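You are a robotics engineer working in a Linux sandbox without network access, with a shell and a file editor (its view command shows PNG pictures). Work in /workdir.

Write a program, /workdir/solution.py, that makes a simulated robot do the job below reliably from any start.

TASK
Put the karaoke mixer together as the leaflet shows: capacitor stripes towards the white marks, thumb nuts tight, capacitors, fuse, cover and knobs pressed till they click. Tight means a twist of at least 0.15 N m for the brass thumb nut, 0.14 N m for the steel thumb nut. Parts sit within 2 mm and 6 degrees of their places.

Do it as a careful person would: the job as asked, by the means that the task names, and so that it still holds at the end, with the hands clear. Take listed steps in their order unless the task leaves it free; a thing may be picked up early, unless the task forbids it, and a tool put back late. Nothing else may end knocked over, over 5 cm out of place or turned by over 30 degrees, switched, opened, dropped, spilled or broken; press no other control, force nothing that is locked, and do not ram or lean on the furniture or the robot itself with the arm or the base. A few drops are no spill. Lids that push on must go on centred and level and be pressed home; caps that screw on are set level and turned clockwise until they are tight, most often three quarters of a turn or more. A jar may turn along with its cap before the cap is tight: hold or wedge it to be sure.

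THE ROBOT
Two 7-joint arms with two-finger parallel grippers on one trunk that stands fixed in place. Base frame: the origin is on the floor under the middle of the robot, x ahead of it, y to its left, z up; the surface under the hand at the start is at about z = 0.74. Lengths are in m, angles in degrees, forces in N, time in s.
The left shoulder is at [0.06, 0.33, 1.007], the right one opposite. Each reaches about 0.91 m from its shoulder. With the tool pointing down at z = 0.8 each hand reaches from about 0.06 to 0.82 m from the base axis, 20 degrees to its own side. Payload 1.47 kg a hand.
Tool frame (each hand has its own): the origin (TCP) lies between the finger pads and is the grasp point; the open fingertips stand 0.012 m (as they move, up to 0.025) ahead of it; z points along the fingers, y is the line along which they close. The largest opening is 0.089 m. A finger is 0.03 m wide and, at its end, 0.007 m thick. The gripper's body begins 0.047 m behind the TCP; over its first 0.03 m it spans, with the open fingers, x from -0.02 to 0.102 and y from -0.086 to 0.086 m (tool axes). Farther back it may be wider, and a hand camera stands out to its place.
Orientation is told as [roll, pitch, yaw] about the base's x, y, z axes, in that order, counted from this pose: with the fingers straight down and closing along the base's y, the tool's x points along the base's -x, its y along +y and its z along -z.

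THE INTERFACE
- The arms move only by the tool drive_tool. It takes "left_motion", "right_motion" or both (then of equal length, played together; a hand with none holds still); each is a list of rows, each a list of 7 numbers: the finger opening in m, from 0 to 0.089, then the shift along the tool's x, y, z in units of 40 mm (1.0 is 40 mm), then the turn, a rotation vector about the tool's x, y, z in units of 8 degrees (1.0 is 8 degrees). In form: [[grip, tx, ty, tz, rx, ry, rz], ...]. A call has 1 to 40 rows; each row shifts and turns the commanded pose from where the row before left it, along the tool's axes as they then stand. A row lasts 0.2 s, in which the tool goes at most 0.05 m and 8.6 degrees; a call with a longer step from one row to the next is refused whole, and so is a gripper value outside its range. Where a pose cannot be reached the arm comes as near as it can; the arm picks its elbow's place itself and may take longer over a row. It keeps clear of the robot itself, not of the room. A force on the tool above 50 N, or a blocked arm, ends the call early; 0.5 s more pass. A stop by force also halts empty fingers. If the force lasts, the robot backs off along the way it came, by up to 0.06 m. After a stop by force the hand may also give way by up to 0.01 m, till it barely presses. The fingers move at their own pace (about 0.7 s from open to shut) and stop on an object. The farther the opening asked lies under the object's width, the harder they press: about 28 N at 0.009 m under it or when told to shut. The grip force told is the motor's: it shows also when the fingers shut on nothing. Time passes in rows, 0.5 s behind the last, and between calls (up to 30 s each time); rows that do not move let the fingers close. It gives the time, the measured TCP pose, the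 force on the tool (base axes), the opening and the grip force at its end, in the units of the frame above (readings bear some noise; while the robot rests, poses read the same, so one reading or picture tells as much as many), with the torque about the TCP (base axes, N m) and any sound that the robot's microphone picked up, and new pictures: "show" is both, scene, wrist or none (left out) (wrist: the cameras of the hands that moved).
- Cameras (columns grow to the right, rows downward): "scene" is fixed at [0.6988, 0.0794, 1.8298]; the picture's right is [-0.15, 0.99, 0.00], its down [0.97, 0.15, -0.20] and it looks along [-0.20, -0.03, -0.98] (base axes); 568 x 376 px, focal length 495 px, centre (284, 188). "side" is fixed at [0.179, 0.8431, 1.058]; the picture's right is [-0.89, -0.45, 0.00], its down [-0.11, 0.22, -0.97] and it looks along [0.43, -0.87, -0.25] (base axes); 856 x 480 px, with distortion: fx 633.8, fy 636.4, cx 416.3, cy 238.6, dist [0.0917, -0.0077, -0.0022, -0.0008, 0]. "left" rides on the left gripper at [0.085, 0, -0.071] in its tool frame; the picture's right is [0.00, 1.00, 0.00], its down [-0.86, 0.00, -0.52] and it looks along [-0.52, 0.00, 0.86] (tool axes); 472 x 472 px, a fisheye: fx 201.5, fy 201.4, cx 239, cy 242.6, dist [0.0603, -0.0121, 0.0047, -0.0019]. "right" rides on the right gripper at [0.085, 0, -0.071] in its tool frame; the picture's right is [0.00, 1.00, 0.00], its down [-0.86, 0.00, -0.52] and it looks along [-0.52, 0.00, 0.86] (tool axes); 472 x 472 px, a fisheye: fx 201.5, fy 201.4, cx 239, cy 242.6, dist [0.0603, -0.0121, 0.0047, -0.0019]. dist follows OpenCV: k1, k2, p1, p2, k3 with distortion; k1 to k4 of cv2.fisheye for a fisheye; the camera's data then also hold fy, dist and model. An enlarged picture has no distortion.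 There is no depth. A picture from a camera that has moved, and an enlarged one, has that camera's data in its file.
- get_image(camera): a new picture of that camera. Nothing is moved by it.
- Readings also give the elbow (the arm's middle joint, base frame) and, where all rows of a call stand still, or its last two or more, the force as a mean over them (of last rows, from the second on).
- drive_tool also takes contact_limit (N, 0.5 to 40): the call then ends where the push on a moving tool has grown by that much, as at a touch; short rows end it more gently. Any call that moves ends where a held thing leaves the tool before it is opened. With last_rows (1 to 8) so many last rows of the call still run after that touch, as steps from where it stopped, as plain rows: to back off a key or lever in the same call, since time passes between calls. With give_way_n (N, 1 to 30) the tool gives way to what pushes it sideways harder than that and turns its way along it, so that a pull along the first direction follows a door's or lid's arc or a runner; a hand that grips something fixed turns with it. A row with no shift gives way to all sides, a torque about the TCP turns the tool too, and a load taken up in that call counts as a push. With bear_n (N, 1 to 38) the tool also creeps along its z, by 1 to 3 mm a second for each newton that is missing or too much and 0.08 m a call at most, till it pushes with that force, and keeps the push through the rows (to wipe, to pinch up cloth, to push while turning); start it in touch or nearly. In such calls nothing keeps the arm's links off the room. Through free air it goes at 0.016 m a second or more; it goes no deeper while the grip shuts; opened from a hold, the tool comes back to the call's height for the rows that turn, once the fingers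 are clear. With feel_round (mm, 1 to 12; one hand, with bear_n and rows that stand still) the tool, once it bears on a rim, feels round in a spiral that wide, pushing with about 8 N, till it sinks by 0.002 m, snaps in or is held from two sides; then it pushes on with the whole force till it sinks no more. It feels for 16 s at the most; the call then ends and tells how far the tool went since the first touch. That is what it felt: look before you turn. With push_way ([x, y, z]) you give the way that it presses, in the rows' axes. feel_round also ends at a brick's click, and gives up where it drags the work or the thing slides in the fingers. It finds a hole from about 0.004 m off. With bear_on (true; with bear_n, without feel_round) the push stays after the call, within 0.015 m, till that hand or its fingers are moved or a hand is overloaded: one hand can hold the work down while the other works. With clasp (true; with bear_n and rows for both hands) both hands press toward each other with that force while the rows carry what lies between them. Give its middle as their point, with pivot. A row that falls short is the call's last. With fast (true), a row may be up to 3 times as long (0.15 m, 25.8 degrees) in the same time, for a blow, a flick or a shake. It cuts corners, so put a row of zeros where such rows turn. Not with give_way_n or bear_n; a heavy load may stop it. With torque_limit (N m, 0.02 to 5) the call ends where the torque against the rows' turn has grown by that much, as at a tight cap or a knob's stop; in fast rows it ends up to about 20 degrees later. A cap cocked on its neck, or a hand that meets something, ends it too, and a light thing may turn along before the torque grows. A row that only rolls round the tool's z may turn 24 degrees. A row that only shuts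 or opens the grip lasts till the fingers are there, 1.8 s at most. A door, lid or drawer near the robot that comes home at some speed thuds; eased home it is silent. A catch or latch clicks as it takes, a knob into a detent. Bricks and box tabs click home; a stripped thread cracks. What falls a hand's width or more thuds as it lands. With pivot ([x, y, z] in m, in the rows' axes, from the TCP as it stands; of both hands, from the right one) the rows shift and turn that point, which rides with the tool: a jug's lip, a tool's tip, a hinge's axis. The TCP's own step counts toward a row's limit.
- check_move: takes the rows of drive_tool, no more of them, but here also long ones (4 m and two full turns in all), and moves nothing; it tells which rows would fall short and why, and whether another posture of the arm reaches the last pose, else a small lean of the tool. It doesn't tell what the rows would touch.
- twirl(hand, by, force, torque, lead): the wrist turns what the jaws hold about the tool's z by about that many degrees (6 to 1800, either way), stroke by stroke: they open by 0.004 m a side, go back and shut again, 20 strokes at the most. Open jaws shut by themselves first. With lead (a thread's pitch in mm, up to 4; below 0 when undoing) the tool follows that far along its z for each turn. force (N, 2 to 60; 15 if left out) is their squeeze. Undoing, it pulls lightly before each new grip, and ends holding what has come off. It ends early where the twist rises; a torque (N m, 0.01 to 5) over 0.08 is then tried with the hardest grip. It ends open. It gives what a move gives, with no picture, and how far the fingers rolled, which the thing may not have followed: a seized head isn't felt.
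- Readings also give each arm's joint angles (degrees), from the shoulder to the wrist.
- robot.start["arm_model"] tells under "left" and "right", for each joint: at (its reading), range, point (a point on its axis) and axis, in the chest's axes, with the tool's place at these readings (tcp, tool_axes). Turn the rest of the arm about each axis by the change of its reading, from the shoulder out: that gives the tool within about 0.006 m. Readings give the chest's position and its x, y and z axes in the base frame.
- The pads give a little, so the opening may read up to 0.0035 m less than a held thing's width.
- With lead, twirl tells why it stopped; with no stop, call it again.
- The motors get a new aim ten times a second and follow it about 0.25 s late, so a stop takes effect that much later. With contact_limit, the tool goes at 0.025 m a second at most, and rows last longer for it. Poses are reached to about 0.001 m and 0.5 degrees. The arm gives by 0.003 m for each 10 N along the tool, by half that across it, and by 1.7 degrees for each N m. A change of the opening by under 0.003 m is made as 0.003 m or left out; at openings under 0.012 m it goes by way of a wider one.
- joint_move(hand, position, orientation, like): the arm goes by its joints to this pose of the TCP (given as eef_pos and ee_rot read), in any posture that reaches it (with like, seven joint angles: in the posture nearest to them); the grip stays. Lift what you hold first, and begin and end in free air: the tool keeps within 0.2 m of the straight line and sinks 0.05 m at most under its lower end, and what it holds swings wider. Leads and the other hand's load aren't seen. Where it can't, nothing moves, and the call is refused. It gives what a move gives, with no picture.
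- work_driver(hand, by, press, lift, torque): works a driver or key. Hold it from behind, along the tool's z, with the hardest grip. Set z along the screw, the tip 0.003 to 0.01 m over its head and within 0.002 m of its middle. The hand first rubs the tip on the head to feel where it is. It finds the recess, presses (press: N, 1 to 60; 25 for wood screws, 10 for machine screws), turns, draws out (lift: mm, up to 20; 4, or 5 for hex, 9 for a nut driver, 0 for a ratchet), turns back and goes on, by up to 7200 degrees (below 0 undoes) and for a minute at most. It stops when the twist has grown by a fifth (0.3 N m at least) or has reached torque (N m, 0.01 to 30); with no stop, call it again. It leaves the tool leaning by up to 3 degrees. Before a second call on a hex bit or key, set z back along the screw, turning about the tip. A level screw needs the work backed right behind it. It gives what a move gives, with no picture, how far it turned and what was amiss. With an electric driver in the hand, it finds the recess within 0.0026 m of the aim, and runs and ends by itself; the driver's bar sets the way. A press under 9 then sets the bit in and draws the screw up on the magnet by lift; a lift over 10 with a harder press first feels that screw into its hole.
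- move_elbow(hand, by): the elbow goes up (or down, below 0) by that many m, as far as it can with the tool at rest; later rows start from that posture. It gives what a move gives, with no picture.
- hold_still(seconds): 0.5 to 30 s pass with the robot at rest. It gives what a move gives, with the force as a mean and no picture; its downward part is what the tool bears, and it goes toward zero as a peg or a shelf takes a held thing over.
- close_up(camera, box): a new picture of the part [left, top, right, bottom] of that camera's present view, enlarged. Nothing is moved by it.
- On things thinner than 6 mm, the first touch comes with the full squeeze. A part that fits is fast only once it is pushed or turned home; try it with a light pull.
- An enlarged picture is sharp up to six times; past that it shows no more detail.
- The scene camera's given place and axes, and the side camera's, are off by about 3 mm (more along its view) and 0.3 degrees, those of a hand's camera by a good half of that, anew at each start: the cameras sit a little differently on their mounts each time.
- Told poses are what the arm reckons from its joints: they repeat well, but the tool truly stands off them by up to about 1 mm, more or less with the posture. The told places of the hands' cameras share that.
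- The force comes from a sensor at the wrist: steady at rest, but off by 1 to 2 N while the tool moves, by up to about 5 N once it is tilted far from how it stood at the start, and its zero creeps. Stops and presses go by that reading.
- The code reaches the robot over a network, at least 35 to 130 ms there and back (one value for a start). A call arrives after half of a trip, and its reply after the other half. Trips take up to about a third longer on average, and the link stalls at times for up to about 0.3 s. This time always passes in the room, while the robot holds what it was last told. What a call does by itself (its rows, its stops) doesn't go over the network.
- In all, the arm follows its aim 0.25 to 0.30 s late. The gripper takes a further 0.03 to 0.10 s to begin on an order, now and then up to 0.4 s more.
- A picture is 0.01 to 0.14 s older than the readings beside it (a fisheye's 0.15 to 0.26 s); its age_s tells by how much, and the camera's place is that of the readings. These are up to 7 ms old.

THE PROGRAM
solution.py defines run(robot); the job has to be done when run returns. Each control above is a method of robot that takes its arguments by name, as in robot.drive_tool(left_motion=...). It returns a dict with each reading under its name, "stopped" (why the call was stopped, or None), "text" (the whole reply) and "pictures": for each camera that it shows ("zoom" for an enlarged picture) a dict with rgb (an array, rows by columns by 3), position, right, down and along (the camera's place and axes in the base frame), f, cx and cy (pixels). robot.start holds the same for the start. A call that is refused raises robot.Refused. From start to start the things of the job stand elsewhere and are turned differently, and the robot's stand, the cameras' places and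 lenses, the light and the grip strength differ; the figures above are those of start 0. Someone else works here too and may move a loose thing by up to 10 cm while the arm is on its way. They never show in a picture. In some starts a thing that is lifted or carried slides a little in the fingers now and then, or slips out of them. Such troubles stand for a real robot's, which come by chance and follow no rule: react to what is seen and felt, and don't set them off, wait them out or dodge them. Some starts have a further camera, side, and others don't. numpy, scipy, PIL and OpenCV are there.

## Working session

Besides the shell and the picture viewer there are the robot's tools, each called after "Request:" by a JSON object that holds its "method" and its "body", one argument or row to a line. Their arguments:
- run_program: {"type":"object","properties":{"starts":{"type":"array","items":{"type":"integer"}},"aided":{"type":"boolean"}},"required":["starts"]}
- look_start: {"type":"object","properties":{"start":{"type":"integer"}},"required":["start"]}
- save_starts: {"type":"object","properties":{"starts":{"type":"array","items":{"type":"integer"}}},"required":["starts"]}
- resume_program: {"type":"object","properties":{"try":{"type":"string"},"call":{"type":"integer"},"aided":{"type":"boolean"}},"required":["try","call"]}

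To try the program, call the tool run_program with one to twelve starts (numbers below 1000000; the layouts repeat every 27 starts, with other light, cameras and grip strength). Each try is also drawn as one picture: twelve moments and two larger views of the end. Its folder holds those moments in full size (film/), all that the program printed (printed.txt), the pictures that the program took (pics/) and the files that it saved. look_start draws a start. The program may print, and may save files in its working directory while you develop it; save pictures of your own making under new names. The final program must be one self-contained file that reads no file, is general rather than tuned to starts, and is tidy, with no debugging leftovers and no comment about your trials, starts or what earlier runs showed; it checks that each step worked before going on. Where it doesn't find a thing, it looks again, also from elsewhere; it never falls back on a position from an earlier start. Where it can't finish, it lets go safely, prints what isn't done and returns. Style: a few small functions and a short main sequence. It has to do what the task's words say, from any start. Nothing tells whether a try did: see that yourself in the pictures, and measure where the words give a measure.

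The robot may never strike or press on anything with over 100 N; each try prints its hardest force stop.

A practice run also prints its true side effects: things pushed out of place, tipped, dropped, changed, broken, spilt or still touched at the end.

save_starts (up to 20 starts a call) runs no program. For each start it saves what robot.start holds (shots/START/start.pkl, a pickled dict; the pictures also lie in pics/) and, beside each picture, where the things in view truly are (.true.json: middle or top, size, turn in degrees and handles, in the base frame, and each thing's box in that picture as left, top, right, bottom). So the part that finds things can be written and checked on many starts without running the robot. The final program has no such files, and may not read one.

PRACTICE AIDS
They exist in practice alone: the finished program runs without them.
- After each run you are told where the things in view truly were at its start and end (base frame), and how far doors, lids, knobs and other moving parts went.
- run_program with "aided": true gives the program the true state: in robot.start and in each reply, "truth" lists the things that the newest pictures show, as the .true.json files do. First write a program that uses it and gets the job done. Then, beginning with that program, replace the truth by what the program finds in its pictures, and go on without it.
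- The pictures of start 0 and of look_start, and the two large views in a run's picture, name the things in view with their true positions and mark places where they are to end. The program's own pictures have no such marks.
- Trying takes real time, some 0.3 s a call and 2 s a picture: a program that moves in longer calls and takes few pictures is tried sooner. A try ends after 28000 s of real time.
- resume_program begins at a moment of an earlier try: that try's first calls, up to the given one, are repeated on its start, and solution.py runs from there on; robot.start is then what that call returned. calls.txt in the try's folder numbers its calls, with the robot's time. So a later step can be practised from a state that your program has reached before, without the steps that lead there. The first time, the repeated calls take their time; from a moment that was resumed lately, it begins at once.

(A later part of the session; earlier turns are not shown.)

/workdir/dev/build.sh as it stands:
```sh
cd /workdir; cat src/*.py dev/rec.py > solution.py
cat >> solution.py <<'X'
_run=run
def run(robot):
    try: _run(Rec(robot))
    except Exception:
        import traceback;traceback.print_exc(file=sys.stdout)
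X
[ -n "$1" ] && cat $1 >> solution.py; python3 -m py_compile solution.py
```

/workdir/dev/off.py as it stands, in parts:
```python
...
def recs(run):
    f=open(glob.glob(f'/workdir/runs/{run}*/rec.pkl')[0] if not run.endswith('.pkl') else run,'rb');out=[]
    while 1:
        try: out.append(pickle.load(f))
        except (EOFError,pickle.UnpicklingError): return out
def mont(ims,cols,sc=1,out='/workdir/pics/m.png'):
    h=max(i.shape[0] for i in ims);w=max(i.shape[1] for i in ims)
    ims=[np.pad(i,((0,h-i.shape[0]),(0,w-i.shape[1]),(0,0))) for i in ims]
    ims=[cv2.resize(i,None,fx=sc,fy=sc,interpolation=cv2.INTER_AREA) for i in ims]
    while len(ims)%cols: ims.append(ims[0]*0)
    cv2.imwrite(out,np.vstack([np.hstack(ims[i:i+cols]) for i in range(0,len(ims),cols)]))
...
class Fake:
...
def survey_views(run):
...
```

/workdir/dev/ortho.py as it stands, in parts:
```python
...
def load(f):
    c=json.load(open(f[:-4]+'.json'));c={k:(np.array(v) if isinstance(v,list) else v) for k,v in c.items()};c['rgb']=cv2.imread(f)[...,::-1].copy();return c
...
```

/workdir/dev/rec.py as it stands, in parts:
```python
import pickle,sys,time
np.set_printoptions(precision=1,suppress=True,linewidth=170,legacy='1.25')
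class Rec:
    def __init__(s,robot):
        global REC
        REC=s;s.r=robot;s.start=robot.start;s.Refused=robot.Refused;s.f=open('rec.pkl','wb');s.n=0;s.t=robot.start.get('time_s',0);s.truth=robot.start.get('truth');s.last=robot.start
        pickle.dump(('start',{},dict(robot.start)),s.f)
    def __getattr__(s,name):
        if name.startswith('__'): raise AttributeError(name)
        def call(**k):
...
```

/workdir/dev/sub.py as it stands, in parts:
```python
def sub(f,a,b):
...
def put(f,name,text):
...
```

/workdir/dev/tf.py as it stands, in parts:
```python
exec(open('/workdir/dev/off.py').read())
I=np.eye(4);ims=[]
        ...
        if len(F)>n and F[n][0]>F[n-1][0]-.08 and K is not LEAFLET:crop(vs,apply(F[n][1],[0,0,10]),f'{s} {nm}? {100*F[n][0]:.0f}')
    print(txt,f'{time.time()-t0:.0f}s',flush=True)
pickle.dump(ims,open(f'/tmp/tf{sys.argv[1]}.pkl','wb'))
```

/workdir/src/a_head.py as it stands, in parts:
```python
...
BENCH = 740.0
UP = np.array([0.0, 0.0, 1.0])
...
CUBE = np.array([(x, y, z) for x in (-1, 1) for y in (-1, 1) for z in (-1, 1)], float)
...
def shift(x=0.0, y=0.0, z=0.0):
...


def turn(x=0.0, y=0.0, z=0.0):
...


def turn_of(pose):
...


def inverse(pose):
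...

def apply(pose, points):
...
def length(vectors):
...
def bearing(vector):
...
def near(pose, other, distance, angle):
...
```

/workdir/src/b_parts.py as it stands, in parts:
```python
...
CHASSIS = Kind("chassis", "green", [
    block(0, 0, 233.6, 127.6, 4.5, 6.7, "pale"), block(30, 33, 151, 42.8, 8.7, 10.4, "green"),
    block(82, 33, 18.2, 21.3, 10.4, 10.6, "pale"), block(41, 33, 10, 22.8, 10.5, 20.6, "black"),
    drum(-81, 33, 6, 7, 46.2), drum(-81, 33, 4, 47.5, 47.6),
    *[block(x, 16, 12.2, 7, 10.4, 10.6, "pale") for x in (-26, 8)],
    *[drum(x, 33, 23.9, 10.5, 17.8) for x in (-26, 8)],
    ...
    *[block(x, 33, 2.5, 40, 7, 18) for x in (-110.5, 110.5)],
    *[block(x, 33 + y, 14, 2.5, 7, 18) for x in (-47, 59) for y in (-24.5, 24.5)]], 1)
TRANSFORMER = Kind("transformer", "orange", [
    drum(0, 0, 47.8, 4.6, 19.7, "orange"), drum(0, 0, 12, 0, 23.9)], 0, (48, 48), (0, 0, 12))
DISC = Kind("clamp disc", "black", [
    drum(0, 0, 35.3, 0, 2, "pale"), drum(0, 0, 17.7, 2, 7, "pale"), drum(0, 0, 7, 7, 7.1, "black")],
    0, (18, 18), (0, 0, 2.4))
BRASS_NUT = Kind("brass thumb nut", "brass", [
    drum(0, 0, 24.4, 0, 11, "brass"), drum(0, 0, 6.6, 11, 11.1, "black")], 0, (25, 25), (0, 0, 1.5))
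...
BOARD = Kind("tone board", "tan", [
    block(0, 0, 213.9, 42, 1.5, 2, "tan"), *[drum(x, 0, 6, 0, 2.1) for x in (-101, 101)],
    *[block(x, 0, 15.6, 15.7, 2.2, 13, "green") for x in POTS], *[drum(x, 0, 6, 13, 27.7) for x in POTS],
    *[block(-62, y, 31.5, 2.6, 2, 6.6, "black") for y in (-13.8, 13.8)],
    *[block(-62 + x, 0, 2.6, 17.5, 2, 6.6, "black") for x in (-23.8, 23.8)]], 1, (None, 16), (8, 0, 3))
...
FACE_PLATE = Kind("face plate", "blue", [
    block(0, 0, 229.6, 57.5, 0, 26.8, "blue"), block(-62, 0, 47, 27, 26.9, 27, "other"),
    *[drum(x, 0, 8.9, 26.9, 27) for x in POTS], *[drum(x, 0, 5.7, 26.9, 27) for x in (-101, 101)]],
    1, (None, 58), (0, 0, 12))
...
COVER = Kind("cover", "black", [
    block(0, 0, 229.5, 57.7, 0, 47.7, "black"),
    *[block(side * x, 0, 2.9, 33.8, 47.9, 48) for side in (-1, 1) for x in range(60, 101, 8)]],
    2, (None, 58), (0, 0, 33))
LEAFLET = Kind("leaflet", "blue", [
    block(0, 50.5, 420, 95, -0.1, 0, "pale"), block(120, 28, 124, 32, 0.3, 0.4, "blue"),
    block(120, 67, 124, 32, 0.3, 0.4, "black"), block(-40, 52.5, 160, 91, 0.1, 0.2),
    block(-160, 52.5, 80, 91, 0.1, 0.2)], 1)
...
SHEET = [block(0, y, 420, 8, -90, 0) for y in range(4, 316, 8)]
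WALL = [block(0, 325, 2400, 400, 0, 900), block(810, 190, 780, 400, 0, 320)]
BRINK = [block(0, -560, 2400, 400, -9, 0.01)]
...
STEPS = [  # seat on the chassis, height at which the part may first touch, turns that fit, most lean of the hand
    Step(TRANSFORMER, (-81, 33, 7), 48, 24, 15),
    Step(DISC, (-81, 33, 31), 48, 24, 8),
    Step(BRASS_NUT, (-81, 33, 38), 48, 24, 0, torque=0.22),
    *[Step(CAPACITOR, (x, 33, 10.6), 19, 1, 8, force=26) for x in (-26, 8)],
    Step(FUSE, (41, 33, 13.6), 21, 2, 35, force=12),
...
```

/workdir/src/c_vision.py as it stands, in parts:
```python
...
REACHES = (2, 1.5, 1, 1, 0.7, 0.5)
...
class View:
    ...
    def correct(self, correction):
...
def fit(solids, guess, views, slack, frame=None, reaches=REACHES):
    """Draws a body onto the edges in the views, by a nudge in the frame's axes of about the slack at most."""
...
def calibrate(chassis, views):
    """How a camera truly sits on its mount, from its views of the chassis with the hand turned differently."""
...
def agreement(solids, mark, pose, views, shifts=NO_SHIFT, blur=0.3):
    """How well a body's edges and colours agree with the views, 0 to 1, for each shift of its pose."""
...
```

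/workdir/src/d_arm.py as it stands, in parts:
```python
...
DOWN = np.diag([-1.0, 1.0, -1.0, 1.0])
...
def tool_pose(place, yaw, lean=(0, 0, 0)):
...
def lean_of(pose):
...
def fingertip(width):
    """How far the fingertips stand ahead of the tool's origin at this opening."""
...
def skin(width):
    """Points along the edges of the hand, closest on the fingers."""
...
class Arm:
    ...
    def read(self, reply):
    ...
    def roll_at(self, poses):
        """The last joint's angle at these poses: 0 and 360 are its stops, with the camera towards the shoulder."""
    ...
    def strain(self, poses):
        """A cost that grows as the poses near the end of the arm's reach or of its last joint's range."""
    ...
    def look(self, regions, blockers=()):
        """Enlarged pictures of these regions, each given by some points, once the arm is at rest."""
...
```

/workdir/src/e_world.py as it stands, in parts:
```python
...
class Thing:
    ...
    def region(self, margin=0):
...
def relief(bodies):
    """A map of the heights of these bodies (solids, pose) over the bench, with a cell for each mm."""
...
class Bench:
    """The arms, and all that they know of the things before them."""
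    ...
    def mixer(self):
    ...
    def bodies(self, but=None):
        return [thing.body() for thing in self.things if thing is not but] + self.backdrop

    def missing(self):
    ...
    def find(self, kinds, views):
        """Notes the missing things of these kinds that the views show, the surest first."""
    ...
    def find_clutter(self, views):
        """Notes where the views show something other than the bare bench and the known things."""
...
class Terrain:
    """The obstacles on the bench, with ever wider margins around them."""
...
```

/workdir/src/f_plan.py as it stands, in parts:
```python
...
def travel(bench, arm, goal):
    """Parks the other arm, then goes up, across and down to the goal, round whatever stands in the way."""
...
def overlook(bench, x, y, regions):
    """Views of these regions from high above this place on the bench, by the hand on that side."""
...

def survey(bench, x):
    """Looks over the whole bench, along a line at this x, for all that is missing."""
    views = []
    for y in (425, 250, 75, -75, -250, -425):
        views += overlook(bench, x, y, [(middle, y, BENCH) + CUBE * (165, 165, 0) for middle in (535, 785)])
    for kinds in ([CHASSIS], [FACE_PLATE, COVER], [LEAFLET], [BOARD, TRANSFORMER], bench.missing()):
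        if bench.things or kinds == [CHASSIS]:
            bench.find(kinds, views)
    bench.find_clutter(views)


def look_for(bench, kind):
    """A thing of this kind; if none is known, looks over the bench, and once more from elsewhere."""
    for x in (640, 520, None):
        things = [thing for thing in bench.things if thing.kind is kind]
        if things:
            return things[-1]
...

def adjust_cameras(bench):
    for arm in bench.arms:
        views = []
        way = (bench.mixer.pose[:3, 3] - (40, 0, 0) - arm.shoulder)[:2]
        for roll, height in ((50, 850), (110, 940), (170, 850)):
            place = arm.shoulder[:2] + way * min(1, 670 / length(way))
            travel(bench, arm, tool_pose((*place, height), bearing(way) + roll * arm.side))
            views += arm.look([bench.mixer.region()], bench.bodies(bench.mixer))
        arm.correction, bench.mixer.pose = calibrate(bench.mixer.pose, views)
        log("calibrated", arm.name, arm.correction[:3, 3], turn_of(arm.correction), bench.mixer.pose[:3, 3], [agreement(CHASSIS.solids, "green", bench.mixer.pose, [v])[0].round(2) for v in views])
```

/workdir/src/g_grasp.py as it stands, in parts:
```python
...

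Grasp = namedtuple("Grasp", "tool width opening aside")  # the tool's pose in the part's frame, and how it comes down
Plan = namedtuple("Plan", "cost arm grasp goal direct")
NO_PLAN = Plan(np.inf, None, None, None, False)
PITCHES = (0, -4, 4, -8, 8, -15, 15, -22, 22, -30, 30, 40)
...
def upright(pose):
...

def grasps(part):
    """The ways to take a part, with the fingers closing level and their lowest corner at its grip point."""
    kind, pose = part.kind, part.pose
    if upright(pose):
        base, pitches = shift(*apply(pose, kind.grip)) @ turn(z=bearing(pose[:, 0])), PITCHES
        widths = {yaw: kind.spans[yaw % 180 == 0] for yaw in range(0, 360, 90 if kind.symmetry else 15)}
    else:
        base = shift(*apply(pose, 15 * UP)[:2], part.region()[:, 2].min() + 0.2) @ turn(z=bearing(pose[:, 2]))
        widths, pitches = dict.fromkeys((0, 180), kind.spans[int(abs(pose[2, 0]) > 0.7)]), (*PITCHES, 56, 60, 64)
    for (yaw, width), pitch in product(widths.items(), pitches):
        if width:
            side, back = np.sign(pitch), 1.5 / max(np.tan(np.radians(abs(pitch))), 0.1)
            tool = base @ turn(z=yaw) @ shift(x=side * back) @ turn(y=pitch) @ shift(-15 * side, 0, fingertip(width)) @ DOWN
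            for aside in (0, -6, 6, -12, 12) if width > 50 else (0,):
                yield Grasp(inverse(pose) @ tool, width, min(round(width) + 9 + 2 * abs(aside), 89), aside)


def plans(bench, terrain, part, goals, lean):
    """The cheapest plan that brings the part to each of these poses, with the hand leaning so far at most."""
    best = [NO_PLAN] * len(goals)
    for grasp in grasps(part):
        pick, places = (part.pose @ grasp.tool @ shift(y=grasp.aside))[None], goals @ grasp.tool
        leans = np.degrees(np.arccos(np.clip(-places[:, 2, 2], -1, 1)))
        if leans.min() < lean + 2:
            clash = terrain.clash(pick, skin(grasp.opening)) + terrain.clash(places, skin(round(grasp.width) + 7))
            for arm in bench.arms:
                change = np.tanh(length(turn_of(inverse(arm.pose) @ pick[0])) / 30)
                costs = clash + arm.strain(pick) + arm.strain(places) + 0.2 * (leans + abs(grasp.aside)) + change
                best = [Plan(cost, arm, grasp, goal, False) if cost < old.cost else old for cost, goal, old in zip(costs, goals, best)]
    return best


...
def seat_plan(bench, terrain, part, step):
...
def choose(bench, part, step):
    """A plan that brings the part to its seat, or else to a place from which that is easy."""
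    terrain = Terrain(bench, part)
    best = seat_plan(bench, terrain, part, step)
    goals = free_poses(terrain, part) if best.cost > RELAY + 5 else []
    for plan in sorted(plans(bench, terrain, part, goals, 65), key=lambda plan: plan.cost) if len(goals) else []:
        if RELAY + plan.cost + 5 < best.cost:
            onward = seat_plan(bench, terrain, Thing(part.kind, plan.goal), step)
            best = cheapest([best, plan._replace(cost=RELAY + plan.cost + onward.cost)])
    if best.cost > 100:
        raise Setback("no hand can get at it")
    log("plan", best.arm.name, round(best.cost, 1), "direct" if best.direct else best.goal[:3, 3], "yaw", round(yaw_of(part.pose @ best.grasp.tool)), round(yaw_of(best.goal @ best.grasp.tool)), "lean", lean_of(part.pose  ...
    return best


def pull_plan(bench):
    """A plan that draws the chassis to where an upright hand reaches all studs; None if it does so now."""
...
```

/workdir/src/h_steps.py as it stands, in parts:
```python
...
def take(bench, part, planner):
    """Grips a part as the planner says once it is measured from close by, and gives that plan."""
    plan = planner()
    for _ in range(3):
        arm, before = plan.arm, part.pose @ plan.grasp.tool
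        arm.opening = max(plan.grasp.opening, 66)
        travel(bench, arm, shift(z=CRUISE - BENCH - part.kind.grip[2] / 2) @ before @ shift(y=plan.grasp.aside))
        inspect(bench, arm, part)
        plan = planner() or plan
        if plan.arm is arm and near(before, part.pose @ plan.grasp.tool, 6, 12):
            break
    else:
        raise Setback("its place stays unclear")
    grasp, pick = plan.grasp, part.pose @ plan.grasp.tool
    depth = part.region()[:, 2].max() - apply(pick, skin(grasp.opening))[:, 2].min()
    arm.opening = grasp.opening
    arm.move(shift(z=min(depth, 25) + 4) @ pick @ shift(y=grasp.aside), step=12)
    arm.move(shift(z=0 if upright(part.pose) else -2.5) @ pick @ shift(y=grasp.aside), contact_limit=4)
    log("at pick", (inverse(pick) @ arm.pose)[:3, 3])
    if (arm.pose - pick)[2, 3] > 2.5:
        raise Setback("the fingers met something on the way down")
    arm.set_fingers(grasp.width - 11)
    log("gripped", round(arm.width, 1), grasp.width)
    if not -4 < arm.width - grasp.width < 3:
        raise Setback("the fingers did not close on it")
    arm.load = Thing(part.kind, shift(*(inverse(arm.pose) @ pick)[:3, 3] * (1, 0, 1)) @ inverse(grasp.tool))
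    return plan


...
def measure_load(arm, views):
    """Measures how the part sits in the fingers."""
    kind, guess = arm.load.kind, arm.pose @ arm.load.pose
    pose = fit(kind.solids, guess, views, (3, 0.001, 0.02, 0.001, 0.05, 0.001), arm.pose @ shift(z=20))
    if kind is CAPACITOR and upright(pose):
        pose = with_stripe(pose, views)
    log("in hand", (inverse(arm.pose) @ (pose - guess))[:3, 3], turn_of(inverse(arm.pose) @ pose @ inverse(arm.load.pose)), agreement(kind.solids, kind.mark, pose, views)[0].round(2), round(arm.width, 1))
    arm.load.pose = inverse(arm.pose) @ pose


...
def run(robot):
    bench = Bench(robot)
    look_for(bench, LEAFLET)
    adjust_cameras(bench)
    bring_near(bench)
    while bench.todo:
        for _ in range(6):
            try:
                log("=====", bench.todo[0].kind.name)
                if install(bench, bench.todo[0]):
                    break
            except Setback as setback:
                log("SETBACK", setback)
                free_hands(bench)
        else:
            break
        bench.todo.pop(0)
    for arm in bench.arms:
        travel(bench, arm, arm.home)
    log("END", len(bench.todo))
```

```bash
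cd /workdir && cat >> dev/off.py <<'E'
def log(*a):
    if VERBOSE: print(*a)
VERBOSE=0
KINDS={k.name:k for k in list(globals().values()) if isinstance(k,Kind)}
def bench_from(state,start=None):
    start=start or pickle.load(open('/workdir/shots/0/start.pkl','rb'))
    b=Bench(Fake([('start',{},start)]));b.things=[Thing(KINDS[n],p) for n,p in state[0]];b.clutter=state[1]
    L=[t for t in b.things if t.kind is LEAFLET][0];b.backdrop=[(SHEET,L.pose),(WALL+BRINK,L.pose@turn(x=-75))]
    for a in b.arms:a.pose=a.home.copy();a.roll=a.roll_at(a.pose)
    return b
def mapim(b):
    h=relief(b.bodies());im=cv2.applyColorMap(np.uint8(np.clip(h*4+30*(h>0),0,255)),cv2.COLORMAP_VIRIDIS);im[b.clutter>0]=(0,0,255);return im[150:850,100:1500][::-1,::-1].copy()
E
cat > dev/mk.py <<'E'
exec(open('/workdir/dev/off.py').read())
for s in sys.argv[1:]:
    vs,T,ex=survey_views(f'014_start{s}');b=Bench(Fake(recs(f'014_start{s}')));t0=time.time()
    for kinds in ([CHASSIS], [FACE_PLATE, COVER], [LEAFLET], [BOARD, TRANSFORMER], b.missing()): b.find(kinds,vs)
    t1=time.time();b.find_clutter(vs)
    print(s,[k.name for k in b.missing()],[t['name'] for t in T if all(length(x.region().mean(0)[:2]-np.multiply(t['centre'][:2],1e3))>6 for x in b.things if t['name'].endswith(x.kind.name))],round(t1-t0),round(time.time()-t1,1))
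    pickle.dump(([(t.kind.name,t.pose) for t in b.things],b.clutter),open(f'/workdir/dev/st/{int(s)%27}.pkl','wb'))
E
mkdir -p dev/st; export OMP_NUM_THREADS=1 OPENBLAS_NUM_THREADS=1 OPENCV_FOR_THREADS_NUM=1; python3 dev/mk.py 109 110 111 112 113 114 & python3 dev/mk.py 115 116 117 118 119 120; wait
cat > dev/tp.py <<'E'
exec(open('/workdir/dev/off.py').read())
for s in sys.argv[1:]:
    b=bench_from(pickle.load(open(f'/workdir/dev/st/{s}.pkl','rb')));txt=f'{s}:';t0=time.time()
    p=pull_plan(b)
    if p: txt+=f' PULL{(p.goal-b.mixer.pose)[:2,3]} {p.cost:.0f}';b.mixer.pose=p.goal
    for st in STEPS:
        txt+=' '+st.kind.name[:3]
        try: part=[t for t in b.things if t.kind is st.kind][-1]
        except IndexError: txt+='?';continue
        for _ in range(3):
            try:p=choose(b,part,st)
            except Setback: txt+='NONE';break
            txt+=f'{p.arm.name[0].upper()}{p.cost:.0f}'
            if p.direct:break
            part.pose=p.goal;txt+='>'
        b.things.remove(part)
        b.mixer.kind=replace(b.mixer.kind,solids=b.mixer.kind.solids+[x._replace(middle=tuple(np.add(x.middle,st.seat))) for x in st.kind.solids])
    print(txt,f'{time.time()-t0:.0f}s',flush=True)
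E
python3 dev/tp.py 1 2 3 4 5 6 & python3 dev/tp.py 7 8 9 10 11 12; wait
python3 -c "
exec(open('/workdir/dev/off.py').read())
mont([mapim(bench_from(pickle.load(open(f'/workdir/dev/st/{s}.pkl','rb')))) for s in range(1,13)],3,0.36)"
```

```text
115 ['capacitor'] ['blue capacitor', 'steel thumb nut'] 26 0.1
116 ['capacitor'] ['blue capacitor', 'steel thumb nut'] 26 0.1
117 [] [] 25 0.1
118 [] ['clamp disc', 'steel thumb nut'] 29 0.1
119 [] [] 26 0.1
120 [] [] 28 0.1
109 [] [] 28 0.1
110 [] [] 27 0.1
111 [] [] 25 0.1
112 ['steel thumb nut'] ['steel thumb nut'] 28 0.1
113 [] ['steel thumb nut'] 29 0.1
114 [] [] 29 0.1
7: traL1 claL5 braL9 capR2 cap? fusR18 heaR2 tonR9 radR2 facL5 steR2 steR6 silR2 blaR3 blaR4 blaR3 covR61 3s
8: traL1 claL31>L3 braL1 capR6 cap? fusL27 heaR2 tonL2 radR3 facL47>L1 steL2 steR3 silR5 blaR2 blaR3 blaR12 covR26 5s
1: traL3 claL5 braL34>L6 capR8 capR10 fusR45>R17 heaR2 tonL5 radR2 facNONE steL2 steL28>R5 silR1 blaR3 blaR3 blaR3 covR91 11s
2: traL2 claL4 braL4 capR3 capR2 fusR17 heaR14 tonL2 radR14 facNONE steL52>L2 steL28>R5 silR9 blaR2 blaR3 blaR3 covR13 6s
3: traL1 claL37>R3 braL1 capR2 capR2 fusR39>R11 heaR9 tonL2 radR2 facNONE steL1 steL34>R2 silR1 blaR2 blaR6 blaR8 covR6 6s
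4: traL38>L4 claL5 braL5 capR1 capR2 fusR16 heaR1 tonL5 radR9 facNONE steR2 ste? silR2 blaR2 blaR3 blaR3 covR9 5s
5: traL2 claL3 braL1 capR8 capR9 fusL37 heaR1 tonL2 radR18 facL4 steR5 steL5 silR1 blaL2 blaR3 blaR3 covR6 3s
6: traL1 claL35>L4 braL2 capR10 capR5 fusR51>R17 heaR1 tonL2 radR3 facNONE steL3 steL28>R2 silR1 blaR4 blaR3 blaR3 covR3 6sTraceback (most recent call last):
  File "/workdir/dev/tp.py", line 4, in <module>
    p=pull_plan(b)
  File "<string>", line 945, in pull_plan
  File "<string>", line 903, in cheapest
  File "<string>", line 945, in <genexpr>
  File "<string>", line 938, in strain
  File "<string>", line 51, in apply
TypeError: 'NoneType' object is not subscriptable
```

View /workdir/pics/m.png

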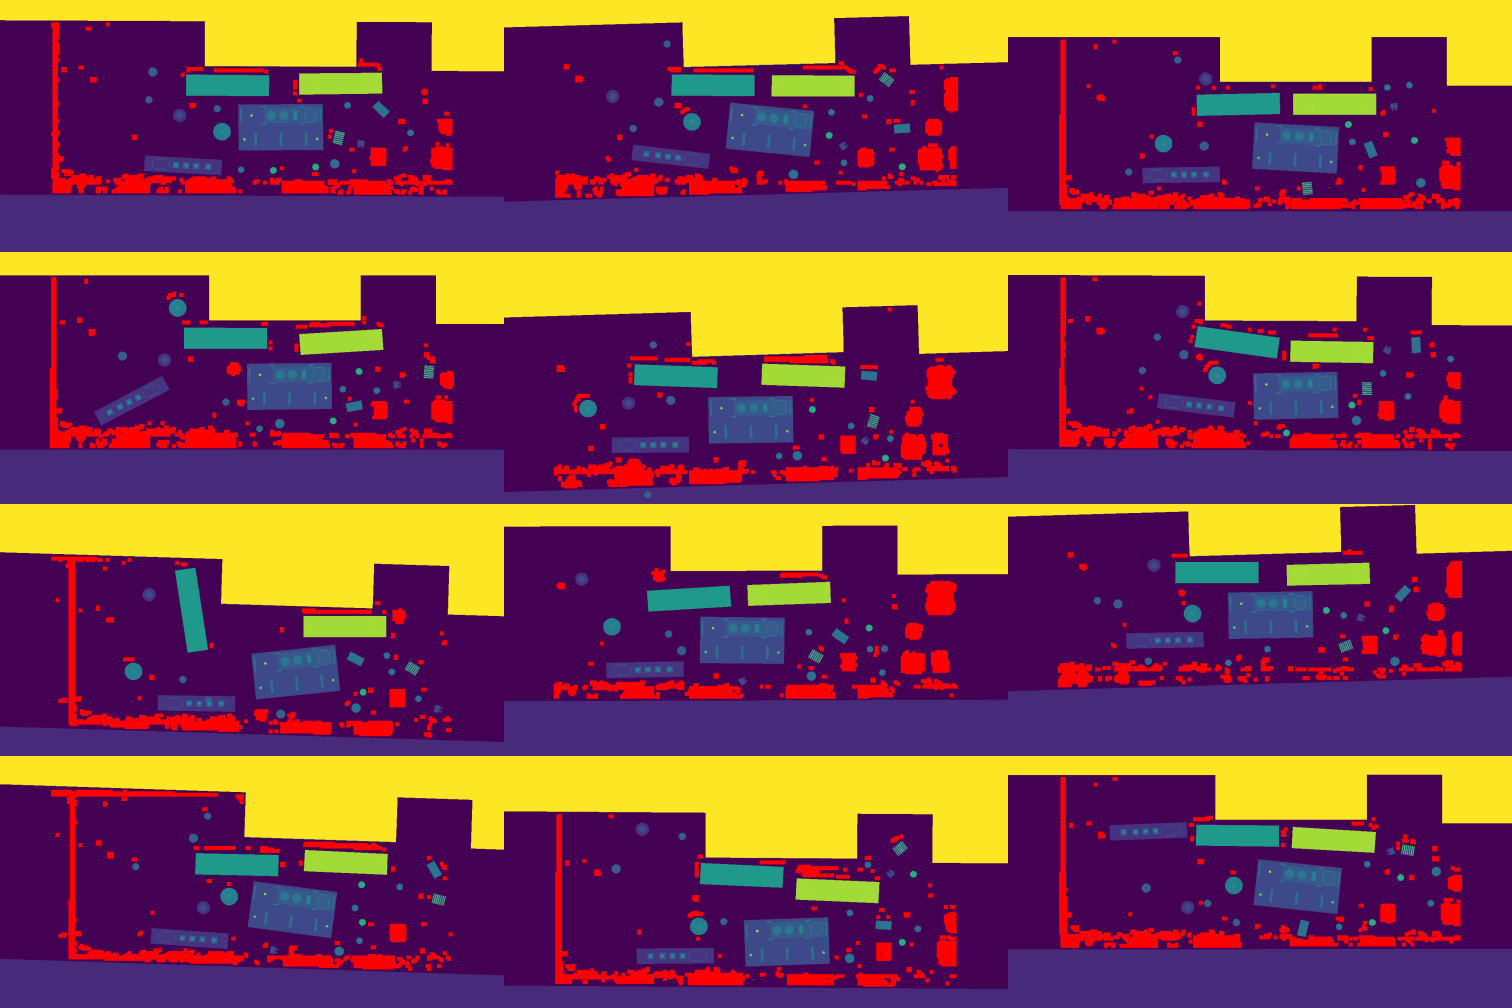

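```bash
cd /workdir && python3 - <<'E'
exec(open('dev/sub.py').read())
sub('g','"tool width opening aside")  # the tool\'s pose in the part\'s frame, and how it comes down','"tool width approach opening cost")  # the tool\'s poses are in the part\'s frame')
put('g','grasps','''def grasps(part):
    """The ways to take a part, with the lowest corner of the fingers at its grip point.

    On a wide part the hand may come down aside and askew, to keep off what stands close behind it."""
    kind, pose = part.kind, part.pose
    if upright(pose):
        base, pitches = shift(*apply(pose, kind.grip)) @ turn(z=bearing(pose[:, 0])), PITCHES
        widths = {yaw: kind.spans[yaw % 180 == 0] for yaw in range(0, 360, 90 if kind.symmetry else 15)}
    else:
        base = shift(*apply(pose, 15 * UP)[:2], part.region()[:, 2].min() + 0.2) @ turn(z=bearing(pose[:, 2]))
        widths, pitches = dict.fromkeys((0, 180), kind.spans[int(abs(pose[2, 0]) > 0.7)]), (*PITCHES, 56, 60, 64)
    for (yaw, width), pitch in product([each for each in widths.items() if each[1]], pitches):
        side, back = np.sign(pitch), 1.5 / max(np.tan(np.radians(abs(pitch))), 0.1)
        level = inverse(pose) @ base @ turn(z=yaw)
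        tool = shift(x=side * back) @ turn(y=pitch) @ shift(-15 * side, 0, fingertip(width)) @ DOWN
        for way, aside, skew in product((-1, 1), (0, 6, 12), (0, 4, 8, 12)) if width > 50 else [(0, 0, 0)]:
            approach = level @ turn(x=-way * skew) @ shift(y=way * aside) @ tool
            yield Grasp(level @ tool, width, approach, min(round(width) + 9 + 2 * aside, 89), 0.2 * aside + 0.6 * skew)
''')
put('g','plans','''def plans(bench, terrain, part, goals, lean):
    """For each of these poses the cheapest plan that brings the part there, with the hand leaning so far at most."""
    best = [NO_PLAN] * len(goals)
    for grasp in grasps(part) if len(goals) else ():
        pick, places = (part.pose @ grasp.approach)[None], goals @ grasp.tool
        leans = np.degrees(np.arccos(np.clip(-places[:, 2, 2], -1, 1)))
        if leans.min() < lean + 2:
            clash = terrain.clash(pick, skin(grasp.opening)) + terrain.clash(places, skin(round(grasp.width) + 7))
            for arm in bench.arms:
                change = np.tanh(length(turn_of(inverse(arm.pose) @ pick[0])) / 30)
                costs = grasp.cost + clash + arm.strain(pick) + arm.strain(places) + 0.2 * leans + change
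                best = [Plan(cost, arm, grasp, goal, False) if cost < old.cost else old for cost, goal, old in zip(costs, goals, best)]
    return sorted((plan for plan in best if plan.arm), key=lambda plan: plan.cost)
''')
sub('g','sorted(plans(bench, terrain, part, goals, 65), key=lambda plan: plan.cost) if len(goals) else []','plans(bench, terrain, part, goals, 65)')
sub('g','lean_of(part.pose @ best.grasp.tool)[:2], "aside", best.grasp.aside','lean_of(part.pose @ best.grasp.approach)[:2], best.grasp.opening')
sub('h','''        arm, before = plan.arm, part.pose @ plan.grasp.tool
''','''        arm, before = plan.arm, part.pose @ plan.grasp.approach
''')
sub('h','@ before @ shift(y=plan.grasp.aside))','@ before)')
sub('h','near(before, part.pose @ plan.grasp.tool, 6, 12)','near(before, part.pose @ plan.grasp.approach, 9, 12)')
sub('h','plan.grasp, part.pose @ plan.grasp.tool','plan.grasp, part.pose @ plan.grasp.approach')
sub('h','@ pick @ shift(y=grasp.aside), step=12','@ pick, step=12')
sub('h','@ pick @ shift(y=grasp.aside), contact','@ pick, contact')
sub('h','arm.width - grasp.width < 3','arm.width - grasp.width < 4')
sub('h','''    pose = fit(kind.solids, guess, views, (3, 0.001, 0.02, 0.001, 0.05, 0.001), arm.pose @ shift(z=20))
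''','''    slack = (3, 1, 2, 3, 3, 0.3) if len(views) > 1 else (3, 0.001, 0.02, 0.001, 0.05, 0.001)
    pose = fit(kind.solids, guess, views, slack, arm.pose @ shift(z=20), (4, 3, 3, *REACHES) if len(views) > 1 else REACHES)
''')
put('f','survey','''def survey(bench, x):
    """Looks over the whole bench, along a line at this x, for all that is missing."""
    views = []
    for y in (425, 250, 75, -425, -250, -75):
        views += overlook(bench, x, y, [(middle, y, BENCH) + CUBE * (165, 165, 0) for middle in (535, 785)])
    bench.find([CHASSIS], views)
    if bench.things and not bench.backdrop:
        bench.find([FACE_PLATE, COVER], views)
        bench.find([LEAFLET], views)
        for arm, own in zip(bench.arms[::-1], (views[6:], views[:6])) if bench.backdrop else ():
            adjust_camera(bench, arm, own)
    if bench.backdrop:
        bench.find([FACE_PLATE, COVER, BOARD, TRANSFORMER], views)
        bench.find(bench.missing(), views)
        bench.find_clutter(views)
''')
put('f','adjust_cameras','''def adjust_camera(bench, arm, earlier):
    """Finds how the arm's camera sits on its mount, and corrects its earlier views."""
    views = []
    way = (bench.mixer.pose[:3, 3] - (40, 0, 0) - arm.shoulder)[:2]
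    for roll, height in ((50, 850), (110, 940), (170, 850)):
        place = arm.shoulder[:2] + way * min(1, 670 / length(way))
        travel(bench, arm, tool_pose((*place, height), bearing(way) + roll * arm.side))
        views += arm.look([bench.mixer.region()], bench.bodies(bench.mixer))
    arm.correction, bench.mixer.pose = calibrate(bench.mixer.pose, views)
    log("calibrated", arm.name, arm.correction[:3, 3], turn_of(arm.correction), bench.mixer.pose[:3, 3], [agreement(CHASSIS.solids, "green", bench.mixer.pose, [v])[0].round(2) for v in views])
    for view in earlier:
        view.correct(arm.correction)
''')
sub('h','''    adjust_cameras(bench)
''','''    log("missing", [k.name for k in bench.missing()], save(bench))
''')
sub('h','log("=====", bench.todo[0].kind.name)','log("=====", bench.todo[0].kind.name, save(bench))')
E
cat >> dev/rec.py <<'E'
def save(b):
    pickle.dump(([(t.kind.name,t.pose) for t in b.things],b.clutter,[a.correction for a in b.arms],len(b.todo),[a.opening for a in b.arms]),open(f'state{REC.n:04d}.pkl','wb'));return ''
E
export OMP_NUM_THREADS=1 OPENBLAS_NUM_THREADS=1 OPENCV_FOR_THREADS_NUM=1; python3 dev/tp.py 1 2 3 4 6 & python3 dev/tp.py 7 9 10 11 12; wait; sh dev/build.sh
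```

```text
7: traL1 claL5 braL9 capR2 cap? fusR18 heaR2 tonR9 radR2 facL5 steR2 steR6 silR2 blaR3 blaR4 blaR3 covR10 2s
1: traL3 claL5 braL34>L6 capR8 capR10 fusR45>R17 heaR2 tonL5 radR2 facL43 steL2 steL28>R5 silR1 blaR3 blaR3 blaR3 covR16 10s
2: traL2 claL4 braL4 capR3 capR2 fusR17 heaR14 tonL2 radR14 facL46 steL52>L2 steL28>R5 silR9 blaR2 blaR3 blaR3 covR10 8s
3: traL1 claL37>R3 braL1 capR2 capR2 fusR39>R11 heaR9 tonL2 radR2 facL11 steL1 steL34>R2 silR1 blaR2 blaR6 blaR8 covR5 6s
4: traL38>L4 claL5 braL5 capR1 capR2 fusR16 heaR1 tonL5 radR9 facL77 steR2 ste? silR2 blaR2 blaR3 blaR3 covR7 7s
6: traL1 claL35>L4 braL2 capR10 capR5 fusR51>R17 heaR1 tonL2 radR3 facL14 steL3 steL28>R2 silR1 blaR4 blaR3 blaR3 covR3 5sTraceback (most recent call last):
  File "/workdir/dev/tp.py", line 5, in <module>
    if p: txt+=f' PULL{(p.goal-b.mixer.pose)[:2,3]} {p.cost:.0f}';b.mixer.pose=p.goal
                        ~~~~~~^~~~~~~~~~~~~
TypeError: unsupported operand type(s) for -: 'NoneType' and 'float'
```

```bash
cd /workdir && cat > /tmp/t.py <<'E'
exec(open('/workdir/dev/off.py').read())
for s in (1,2,4,9,10,11,12):
    b=bench_from(pickle.load(open(f'/workdir/dev/st/{s}.pkl','rb')))
    g=lambda K:[t for t in b.things if t.kind is K][0]
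    L=g(LEAFLET).pose@turn(x=-75)
    print(s,'gaps',[round(-(inverse(L)@g(K).pose)[1,3]-29) for K in(FACE_PLATE,COVER)],'plate',g(FACE_PLATE).pose[:2,3],end=' ')
    p=g(FACE_PLATE);b.things=[t for t in b.things if t.kind not in(TRANSFORMER,DISC,BRASS_NUT,BOARD)];T=Terrain(b,p);q=seat_plan(b,T,p,STEPS[9]);P=(p.pose@q.grasp.approach)[None]
    print(q.grasp.cost,T.clash(P,skin(q.grasp.opening)),q.arm.strain(P),q.arm.strain(q.goal@q.grasp.tool))
    if s==9:
        T=Terrain(b,b.mixer);print(b.mixer.pose[:2,3],[[a.strain(tool_pose(apply(b.mixer.pose,st.seat)+30*UP,180)).round() for a in b.arms] for st in STEPS if st.torque],CHASSIS.spans)
E
python3 /tmp/t.py
```

```text
1 gaps [24, 18] plate [762.13  67.21] 9.6 [27.64] [2.21] 0.9782644448520554
2 gaps [23, 33] plate [762.54 118.63] 9.6 [29.3] [2.76] 1.74092738511176
4 gaps [21, 31] plate [759.79  72.89] 9.6 [63.12] [1.62] 0.6444375766822827
9 gaps [18, 32] plate [809.2  118.86] 9.6 [60.15] [6.45] 2.6730950334755086
[690.99 -29.8 ] [[np.float64(97.0), np.float64(260.0)], [np.float64(0.0), np.float64(91.0)], [np.float64(231.0), np.float64(0.0)]] (None, None)
10 gaps [48, 32] plate [697.49  41.25] 4.8 [0.] [0.55] 0.3675024272666967
11 gaps [20, 61] plate [667.72  38.97] 9.6 [57.12] [0.54] 0.3296500516002424
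12 gaps [15, 27] plate [778.24  61.86] 9.6 [66.86] [4.64] 2.1236949691785805
```

```bash
cd /workdir && python3 - <<'E'
exec(open('dev/sub.py').read())
sub('b','for y in (-24.5, 24.5)]], 1)','for y in (-24.5, 24.5)]], 1, (6, None), (0, -33, 8))')
sub('e','if thing is not but] +','if thing is not but and thing.kind is not LEAFLET] +')
E
export OMP_NUM_THREADS=1 OPENBLAS_NUM_THREADS=1 OPENCV_FOR_THREADS_NUM=1; python3 dev/tp.py 1 4 & python3 dev/tp.py 9 11 12; wait; sh dev/build.sh
```

```text
1: traL3 claL5 braL34>L6 capR8 capR10 fusR45>R17 heaR2 tonL5 radR2 facL20 steL2 steL28>R5 silR1 blaR3 blaR3 blaR3 covR10 9s
4: traL36>L4 claL5 braL5 capR1 capR2 fusR16 heaR1 tonL5 radR9 facL14 steR2 ste? silR2 blaR2 blaR3 blaR3 covR6 4s
9: PULL[-21.  35.] 4 traL2 claL33>L4 braL2 capR10 capR12 fusR38>R13 heaR7 tonL2 radR5 facL19 steL18 steL33>R2 silR6 blaR96 blaR3 blaR11 covR57>L8 18s
11: traL1 claL34>R3 braL1 capR3 capR7 fusR10 heaR4 tonL2 radR16 facL10 steR2 steL32>L2 silR2 blaR3 blaR3 blaR19 covR2 5s
12: traR4 claL7 braL27>R4 capR2 capR2 fusR40>R8 heaR12 tonNONE radR2 facL20 steL2 steL24>R1 silR1 blaR3 blaR3 blaR4 covR9 6s
```

Request:
{"method": "run_program", "body": {
  "starts": [0,109,117,122],
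  "aided": true
}}

```text
start 0: the program ran to its end; ended at 385 s after 146 calls; force stops 0; side effects: ma capacitor0 is still touched; picture: runs/015_start0/film.png
truly, at the start (base frame, m): mixer chassis middle [0.537, 0.003, 0.764], turned -89.0 degrees; ring transformer middle [0.46, 0.196, 0.752], turned 7.0 degrees; clamp disc middle [0.732, 0.359, 0.743], turned 162.0 degrees; black heat sink middle [0.459, -0.221, 0.758], turned 151.0 degrees; brown tone board middle [0.584, 0.315, 0.754], turned -2.0 degrees; radio module middle [0.428, -0.036, 0.748], turned 115.0 degrees; blue face plate middle [0.66, 0.12, 0.753], turned -90.0 degrees; brass thumb nut middle [0.742, 0.273, 0.745], turned 149.0 degrees; blue capacitor middle [0.546, -0.268, 0.756], turned -174.0 degrees; blue capacitor middle [0.484, -0.382, 0.756], turned 118.0 degrees; red fuse middle [0.453, -0.164, 0.743], turned 178.0 degrees; steel thumb nut middle [0.603, 0.251, 0.745], turned 81.0 degrees; steel thumb nut middle [0.582, 0.422, 0.745], turned -164.0 degrees; black knob middle [0.542, -0.44, 0.748], turned -32.0 degrees; black knob middle [0.587, -0.153, 0.748], turned -158.0 degrees; black knob middle [0.549, -0.223, 0.748], turned -90.0 degrees
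truly, at the end (base frame, m): mixer chassis middle [0.537, 0.003, 0.764], turned -89.0 degrees; ring transformer middle [0.567, 0.085, 0.759], turned 10.0 degrees; clamp disc middle [0.568, 0.085, 0.774], turned -77.0 degrees; black heat sink middle [0.459, -0.221, 0.758], turned 151.0 degrees; brown tone board middle [0.584, 0.315, 0.754], turned -2.0 degrees; radio module middle [0.428, -0.036, 0.748], turned 115.0 degrees; blue face plate middle [0.66, 0.12, 0.753], turned -90.0 degrees; brass thumb nut middle [0.568, 0.085, 0.783], turned 38.0 degrees; blue capacitor middle [0.539, 0.08, 0.804], turned -101.0 degrees; blue capacitor middle [0.569, 0.03, 0.767], turned -90.0 degrees; red fuse middle [0.453, -0.164, 0.743], turned 178.0 degrees; steel thumb nut middle [0.603, 0.251, 0.745], turned 81.0 degrees; steel thumb nut middle [0.582, 0.422, 0.745], turned -164.0 degrees; black knob middle [0.542, -0.44, 0.748], turned -32.0 degrees; black knob middle [0.587, -0.153, 0.748], turned -158.0 degrees; black knob middle [0.549, -0.223, 0.748], turned -90.0 degrees

start 109: the program ran to its end; ended at 393 s after 142 calls; force stops 0; side effects: ma capacitor0 is still touched; picture: runs/015_start109/film.png
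truly, at the start (base frame, m): mixer chassis middle [0.645, -0.085, 0.764], turned -89.0 degrees; ring transformer middle [0.631, 0.084, 0.752], turned -97.0 degrees; clamp disc middle [0.675, 0.203, 0.743], turned -124.0 degrees; black heat sink middle [0.616, -0.246, 0.758], turned 77.0 degrees; brown tone board middle [0.537, 0.192, 0.754], turned -94.0 degrees; radio module middle [0.694, -0.362, 0.748], turned -135.0 degrees; blue face plate middle [0.76, 0.07, 0.753], turned -90.0 degrees; brass thumb nut middle [0.798, 0.278, 0.745], turned -169.0 degrees; blue capacitor middle [0.525, -0.064, 0.756], turned -140.0 degrees; blue capacitor middle [0.535, -0.182, 0.756], turned 47.0 degrees; red fuse middle [0.597, -0.307, 0.743], turned -4.0 degrees; steel thumb nut middle [0.721, 0.288, 0.745], turned 143.0 degrees; steel thumb nut middle [0.695, 0.098, 0.745], turned 162.0 degrees; black knob middle [0.629, -0.445, 0.748], turned 172.0 degrees; black knob middle [0.524, 0.031, 0.748], turned -27.0 degrees; black knob middle [0.704, -0.269, 0.748], turned -100.0 degrees
truly, at the end (base frame, m): mixer chassis middle [0.645, -0.084, 0.764], turned -90.0 degrees; ring transformer middle [0.678, -0.002, 0.759], turned -81.0 degrees; clamp disc middle [0.678, -0.002, 0.774], turned -125.0 degrees; black heat sink middle [0.616, -0.246, 0.758], turned 77.0 degrees; brown tone board middle [0.537, 0.192, 0.754], turned -94.0 degrees; radio module middle [0.694, -0.362, 0.748], turned -135.0 degrees; blue face plate middle [0.76, 0.07, 0.753], turned -90.0 degrees; brass thumb nut middle [0.677, -0.003, 0.783], turned 168.0 degrees; blue capacitor middle [0.649, 0.027, 0.805], turned -90.0 degrees; blue capacitor middle [0.678, -0.058, 0.767], turned -90.0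 degrees; red fuse middle [0.597, -0.307, 0.743], turned -4.0 degrees; steel thumb nut middle [0.721, 0.288, 0.745], turned 143.0 degrees; steel thumb nut middle [0.695, 0.098, 0.745], turned 162.0 degrees; black knob middle [0.629, -0.445, 0.748], turned 172.0 degrees; black knob middle [0.524, 0.031, 0.748], turned -27.0 degrees; black knob middle [0.704, -0.269, 0.748], turned -100.0 degrees

start 117: the program ran to its end; ended at 511 s after 233 calls; force stops 0; side effects: none; picture: runs/015_start117/film.png
truly, at the start (base frame, m): mixer chassis middle [0.696, -0.031, 0.764], turned -90.0 degrees; ring transformer middle [0.696, 0.188, 0.752], turned 11.0 degrees; clamp disc middle [0.83, 0.296, 0.743], turned 124.0 degrees; black heat sink middle [0.607, -0.239, 0.758], turned -161.0 degrees; brown tone board middle [0.622, 0.264, 0.754], turned -89.0 degrees; radio module middle [0.753, -0.4, 0.748], turned 137.0 degrees; blue face plate middle [0.81, 0.12, 0.753], turned -90.0 degrees; brass thumb nut middle [0.724, 0.396, 0.745], turned 135.0 degrees; blue capacitor middle [0.65, -0.353, 0.756], turned -61.0 degrees; blue capacitor middle [0.707, -0.187, 0.756], turned 134.0 degrees; red fuse middle [0.687, -0.284, 0.743], turned 73.0 degrees; steel thumb nut middle [0.565, 0.311, 0.745], turned -128.0 degrees; steel thumb nut middle [0.732, 0.453, 0.745], turned 64.0 degrees; black knob middle [0.694, -0.236, 0.748], turned 26.0 degrees; black knob middle [0.56, 0.088, 0.748], turned 59.0 degrees; black knob middle [0.598, -0.02, 0.748], turned -98.0 degrees
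truly, at the end (base frame, m): mixer chassis middle [0.678, -0.005, 0.764], turned -83.0 degrees; ring transformer middle [0.701, 0.079, 0.759], turned 124.0 degrees; clamp disc middle [0.7, 0.079, 0.774], turned 117.0 degrees; black heat sink middle [0.607, -0.239, 0.758], turned -161.0 degrees; brown tone board middle [0.622, 0.264, 0.754], turned -89.0 degrees; radio module middle [0.753, -0.4, 0.748], turned 137.0 degrees; blue face plate middle [0.81, 0.12, 0.753], turned -90.0 degrees; brass thumb nut middle [0.7, 0.08, 0.783], turned -111.0 degrees; blue capacitor middle [0.662, -0.174, 0.756], turned -91.0 degrees; blue capacitor middle [0.707, -0.187, 0.756], turned 134.0 degrees; red fuse middle [0.687, -0.284, 0.743], turned 73.0 degrees; steel thumb nut middle [0.565, 0.311, 0.745], turned -128.0 degrees; steel thumb nut middle [0.732, 0.453, 0.745], turned 64.0 degrees; black knob middle [0.694, -0.236, 0.748], turned 26.0 degrees; black knob middle [0.56, 0.088, 0.748], turned 59.0 degrees; black knob middle [0.598, -0.02, 0.748], turned -98.0 degrees

start 122: the program ran to its end; ended at 443 s after 156 calls; force stops 0; side effects: ma capacitor1 is still touched; picture: runs/015_start122/film.png
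truly, at the start (base frame, m): mixer chassis middle [0.595, -0.115, 0.764], turned 110.0 degrees; ring transformer middle [0.663, 0.057, 0.752], turned -93.0 degrees; clamp disc middle [0.655, 0.165, 0.743], turned -90.0 degrees; black heat sink middle [0.713, -0.454, 0.758], turned -180.0 degrees; brown tone board middle [0.538, 0.207, 0.754], turned -93.0 degrees; radio module middle [0.57, -0.412, 0.748], turned -68.0 degrees; blue face plate middle [0.748, 0.155, 0.753], turned -83.0 degrees; brass thumb nut middle [0.84, 0.231, 0.745], turned -151.0 degrees; blue capacitor middle [0.629, -0.383, 0.756], turned -86.0 degrees; blue capacitor middle [0.608, -0.322, 0.756], turned 71.0 degrees; red fuse middle [0.698, -0.513, 0.743], turned 145.0 degrees; steel thumb nut middle [0.904, 0.194, 0.745], turned 166.0 degrees; steel thumb nut middle [0.681, 0.306, 0.745], turned -34.0 degrees; black knob middle [0.646, -0.292, 0.748], turned 89.0 degrees; black knob middle [0.511, -0.395, 0.748], turned 12.0 degrees; black knob middle [0.746, -0.021, 0.748], turned -94.0 degrees
truly, at the end (base frame, m): mixer chassis middle [0.595, -0.115, 0.764], turned 110.0 degrees; ring transformer middle [0.593, -0.201, 0.759], turned -102.0 degrees; clamp disc middle [0.593, -0.202, 0.774], turned 21.0 degrees; black heat sink middle [0.713, -0.454, 0.758], turned -180.0 degrees; brown tone board middle [0.538, 0.207, 0.754], turned -93.0 degrees; radio module middle [0.57, -0.412, 0.748], turned -68.0 degrees; blue face plate middle [0.748, 0.155, 0.753], turned -83.0 degrees; brass thumb nut middle [0.592, -0.202, 0.783], turned 31.0 degrees; blue capacitor middle [0.573, -0.15, 0.767], turned 112.0 degrees; blue capacitor middle [0.692, -0.072, 0.757], turned 92.0 degrees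; red fuse middle [0.698, -0.513, 0.743], turned 145.0 degrees; steel thumb nut middle [0.904, 0.194, 0.745], turned 166.0 degrees; steel thumb nut middle [0.681, 0.306, 0.745], turned -34.0 degrees; black knob middle [0.646, -0.292, 0.748], turned 89.0 degrees; black knob middle [0.511, -0.395, 0.748], turned 12.0 degrees; black knob middle [0.746, -0.021, 0.748], turned -94.0 degrees
```

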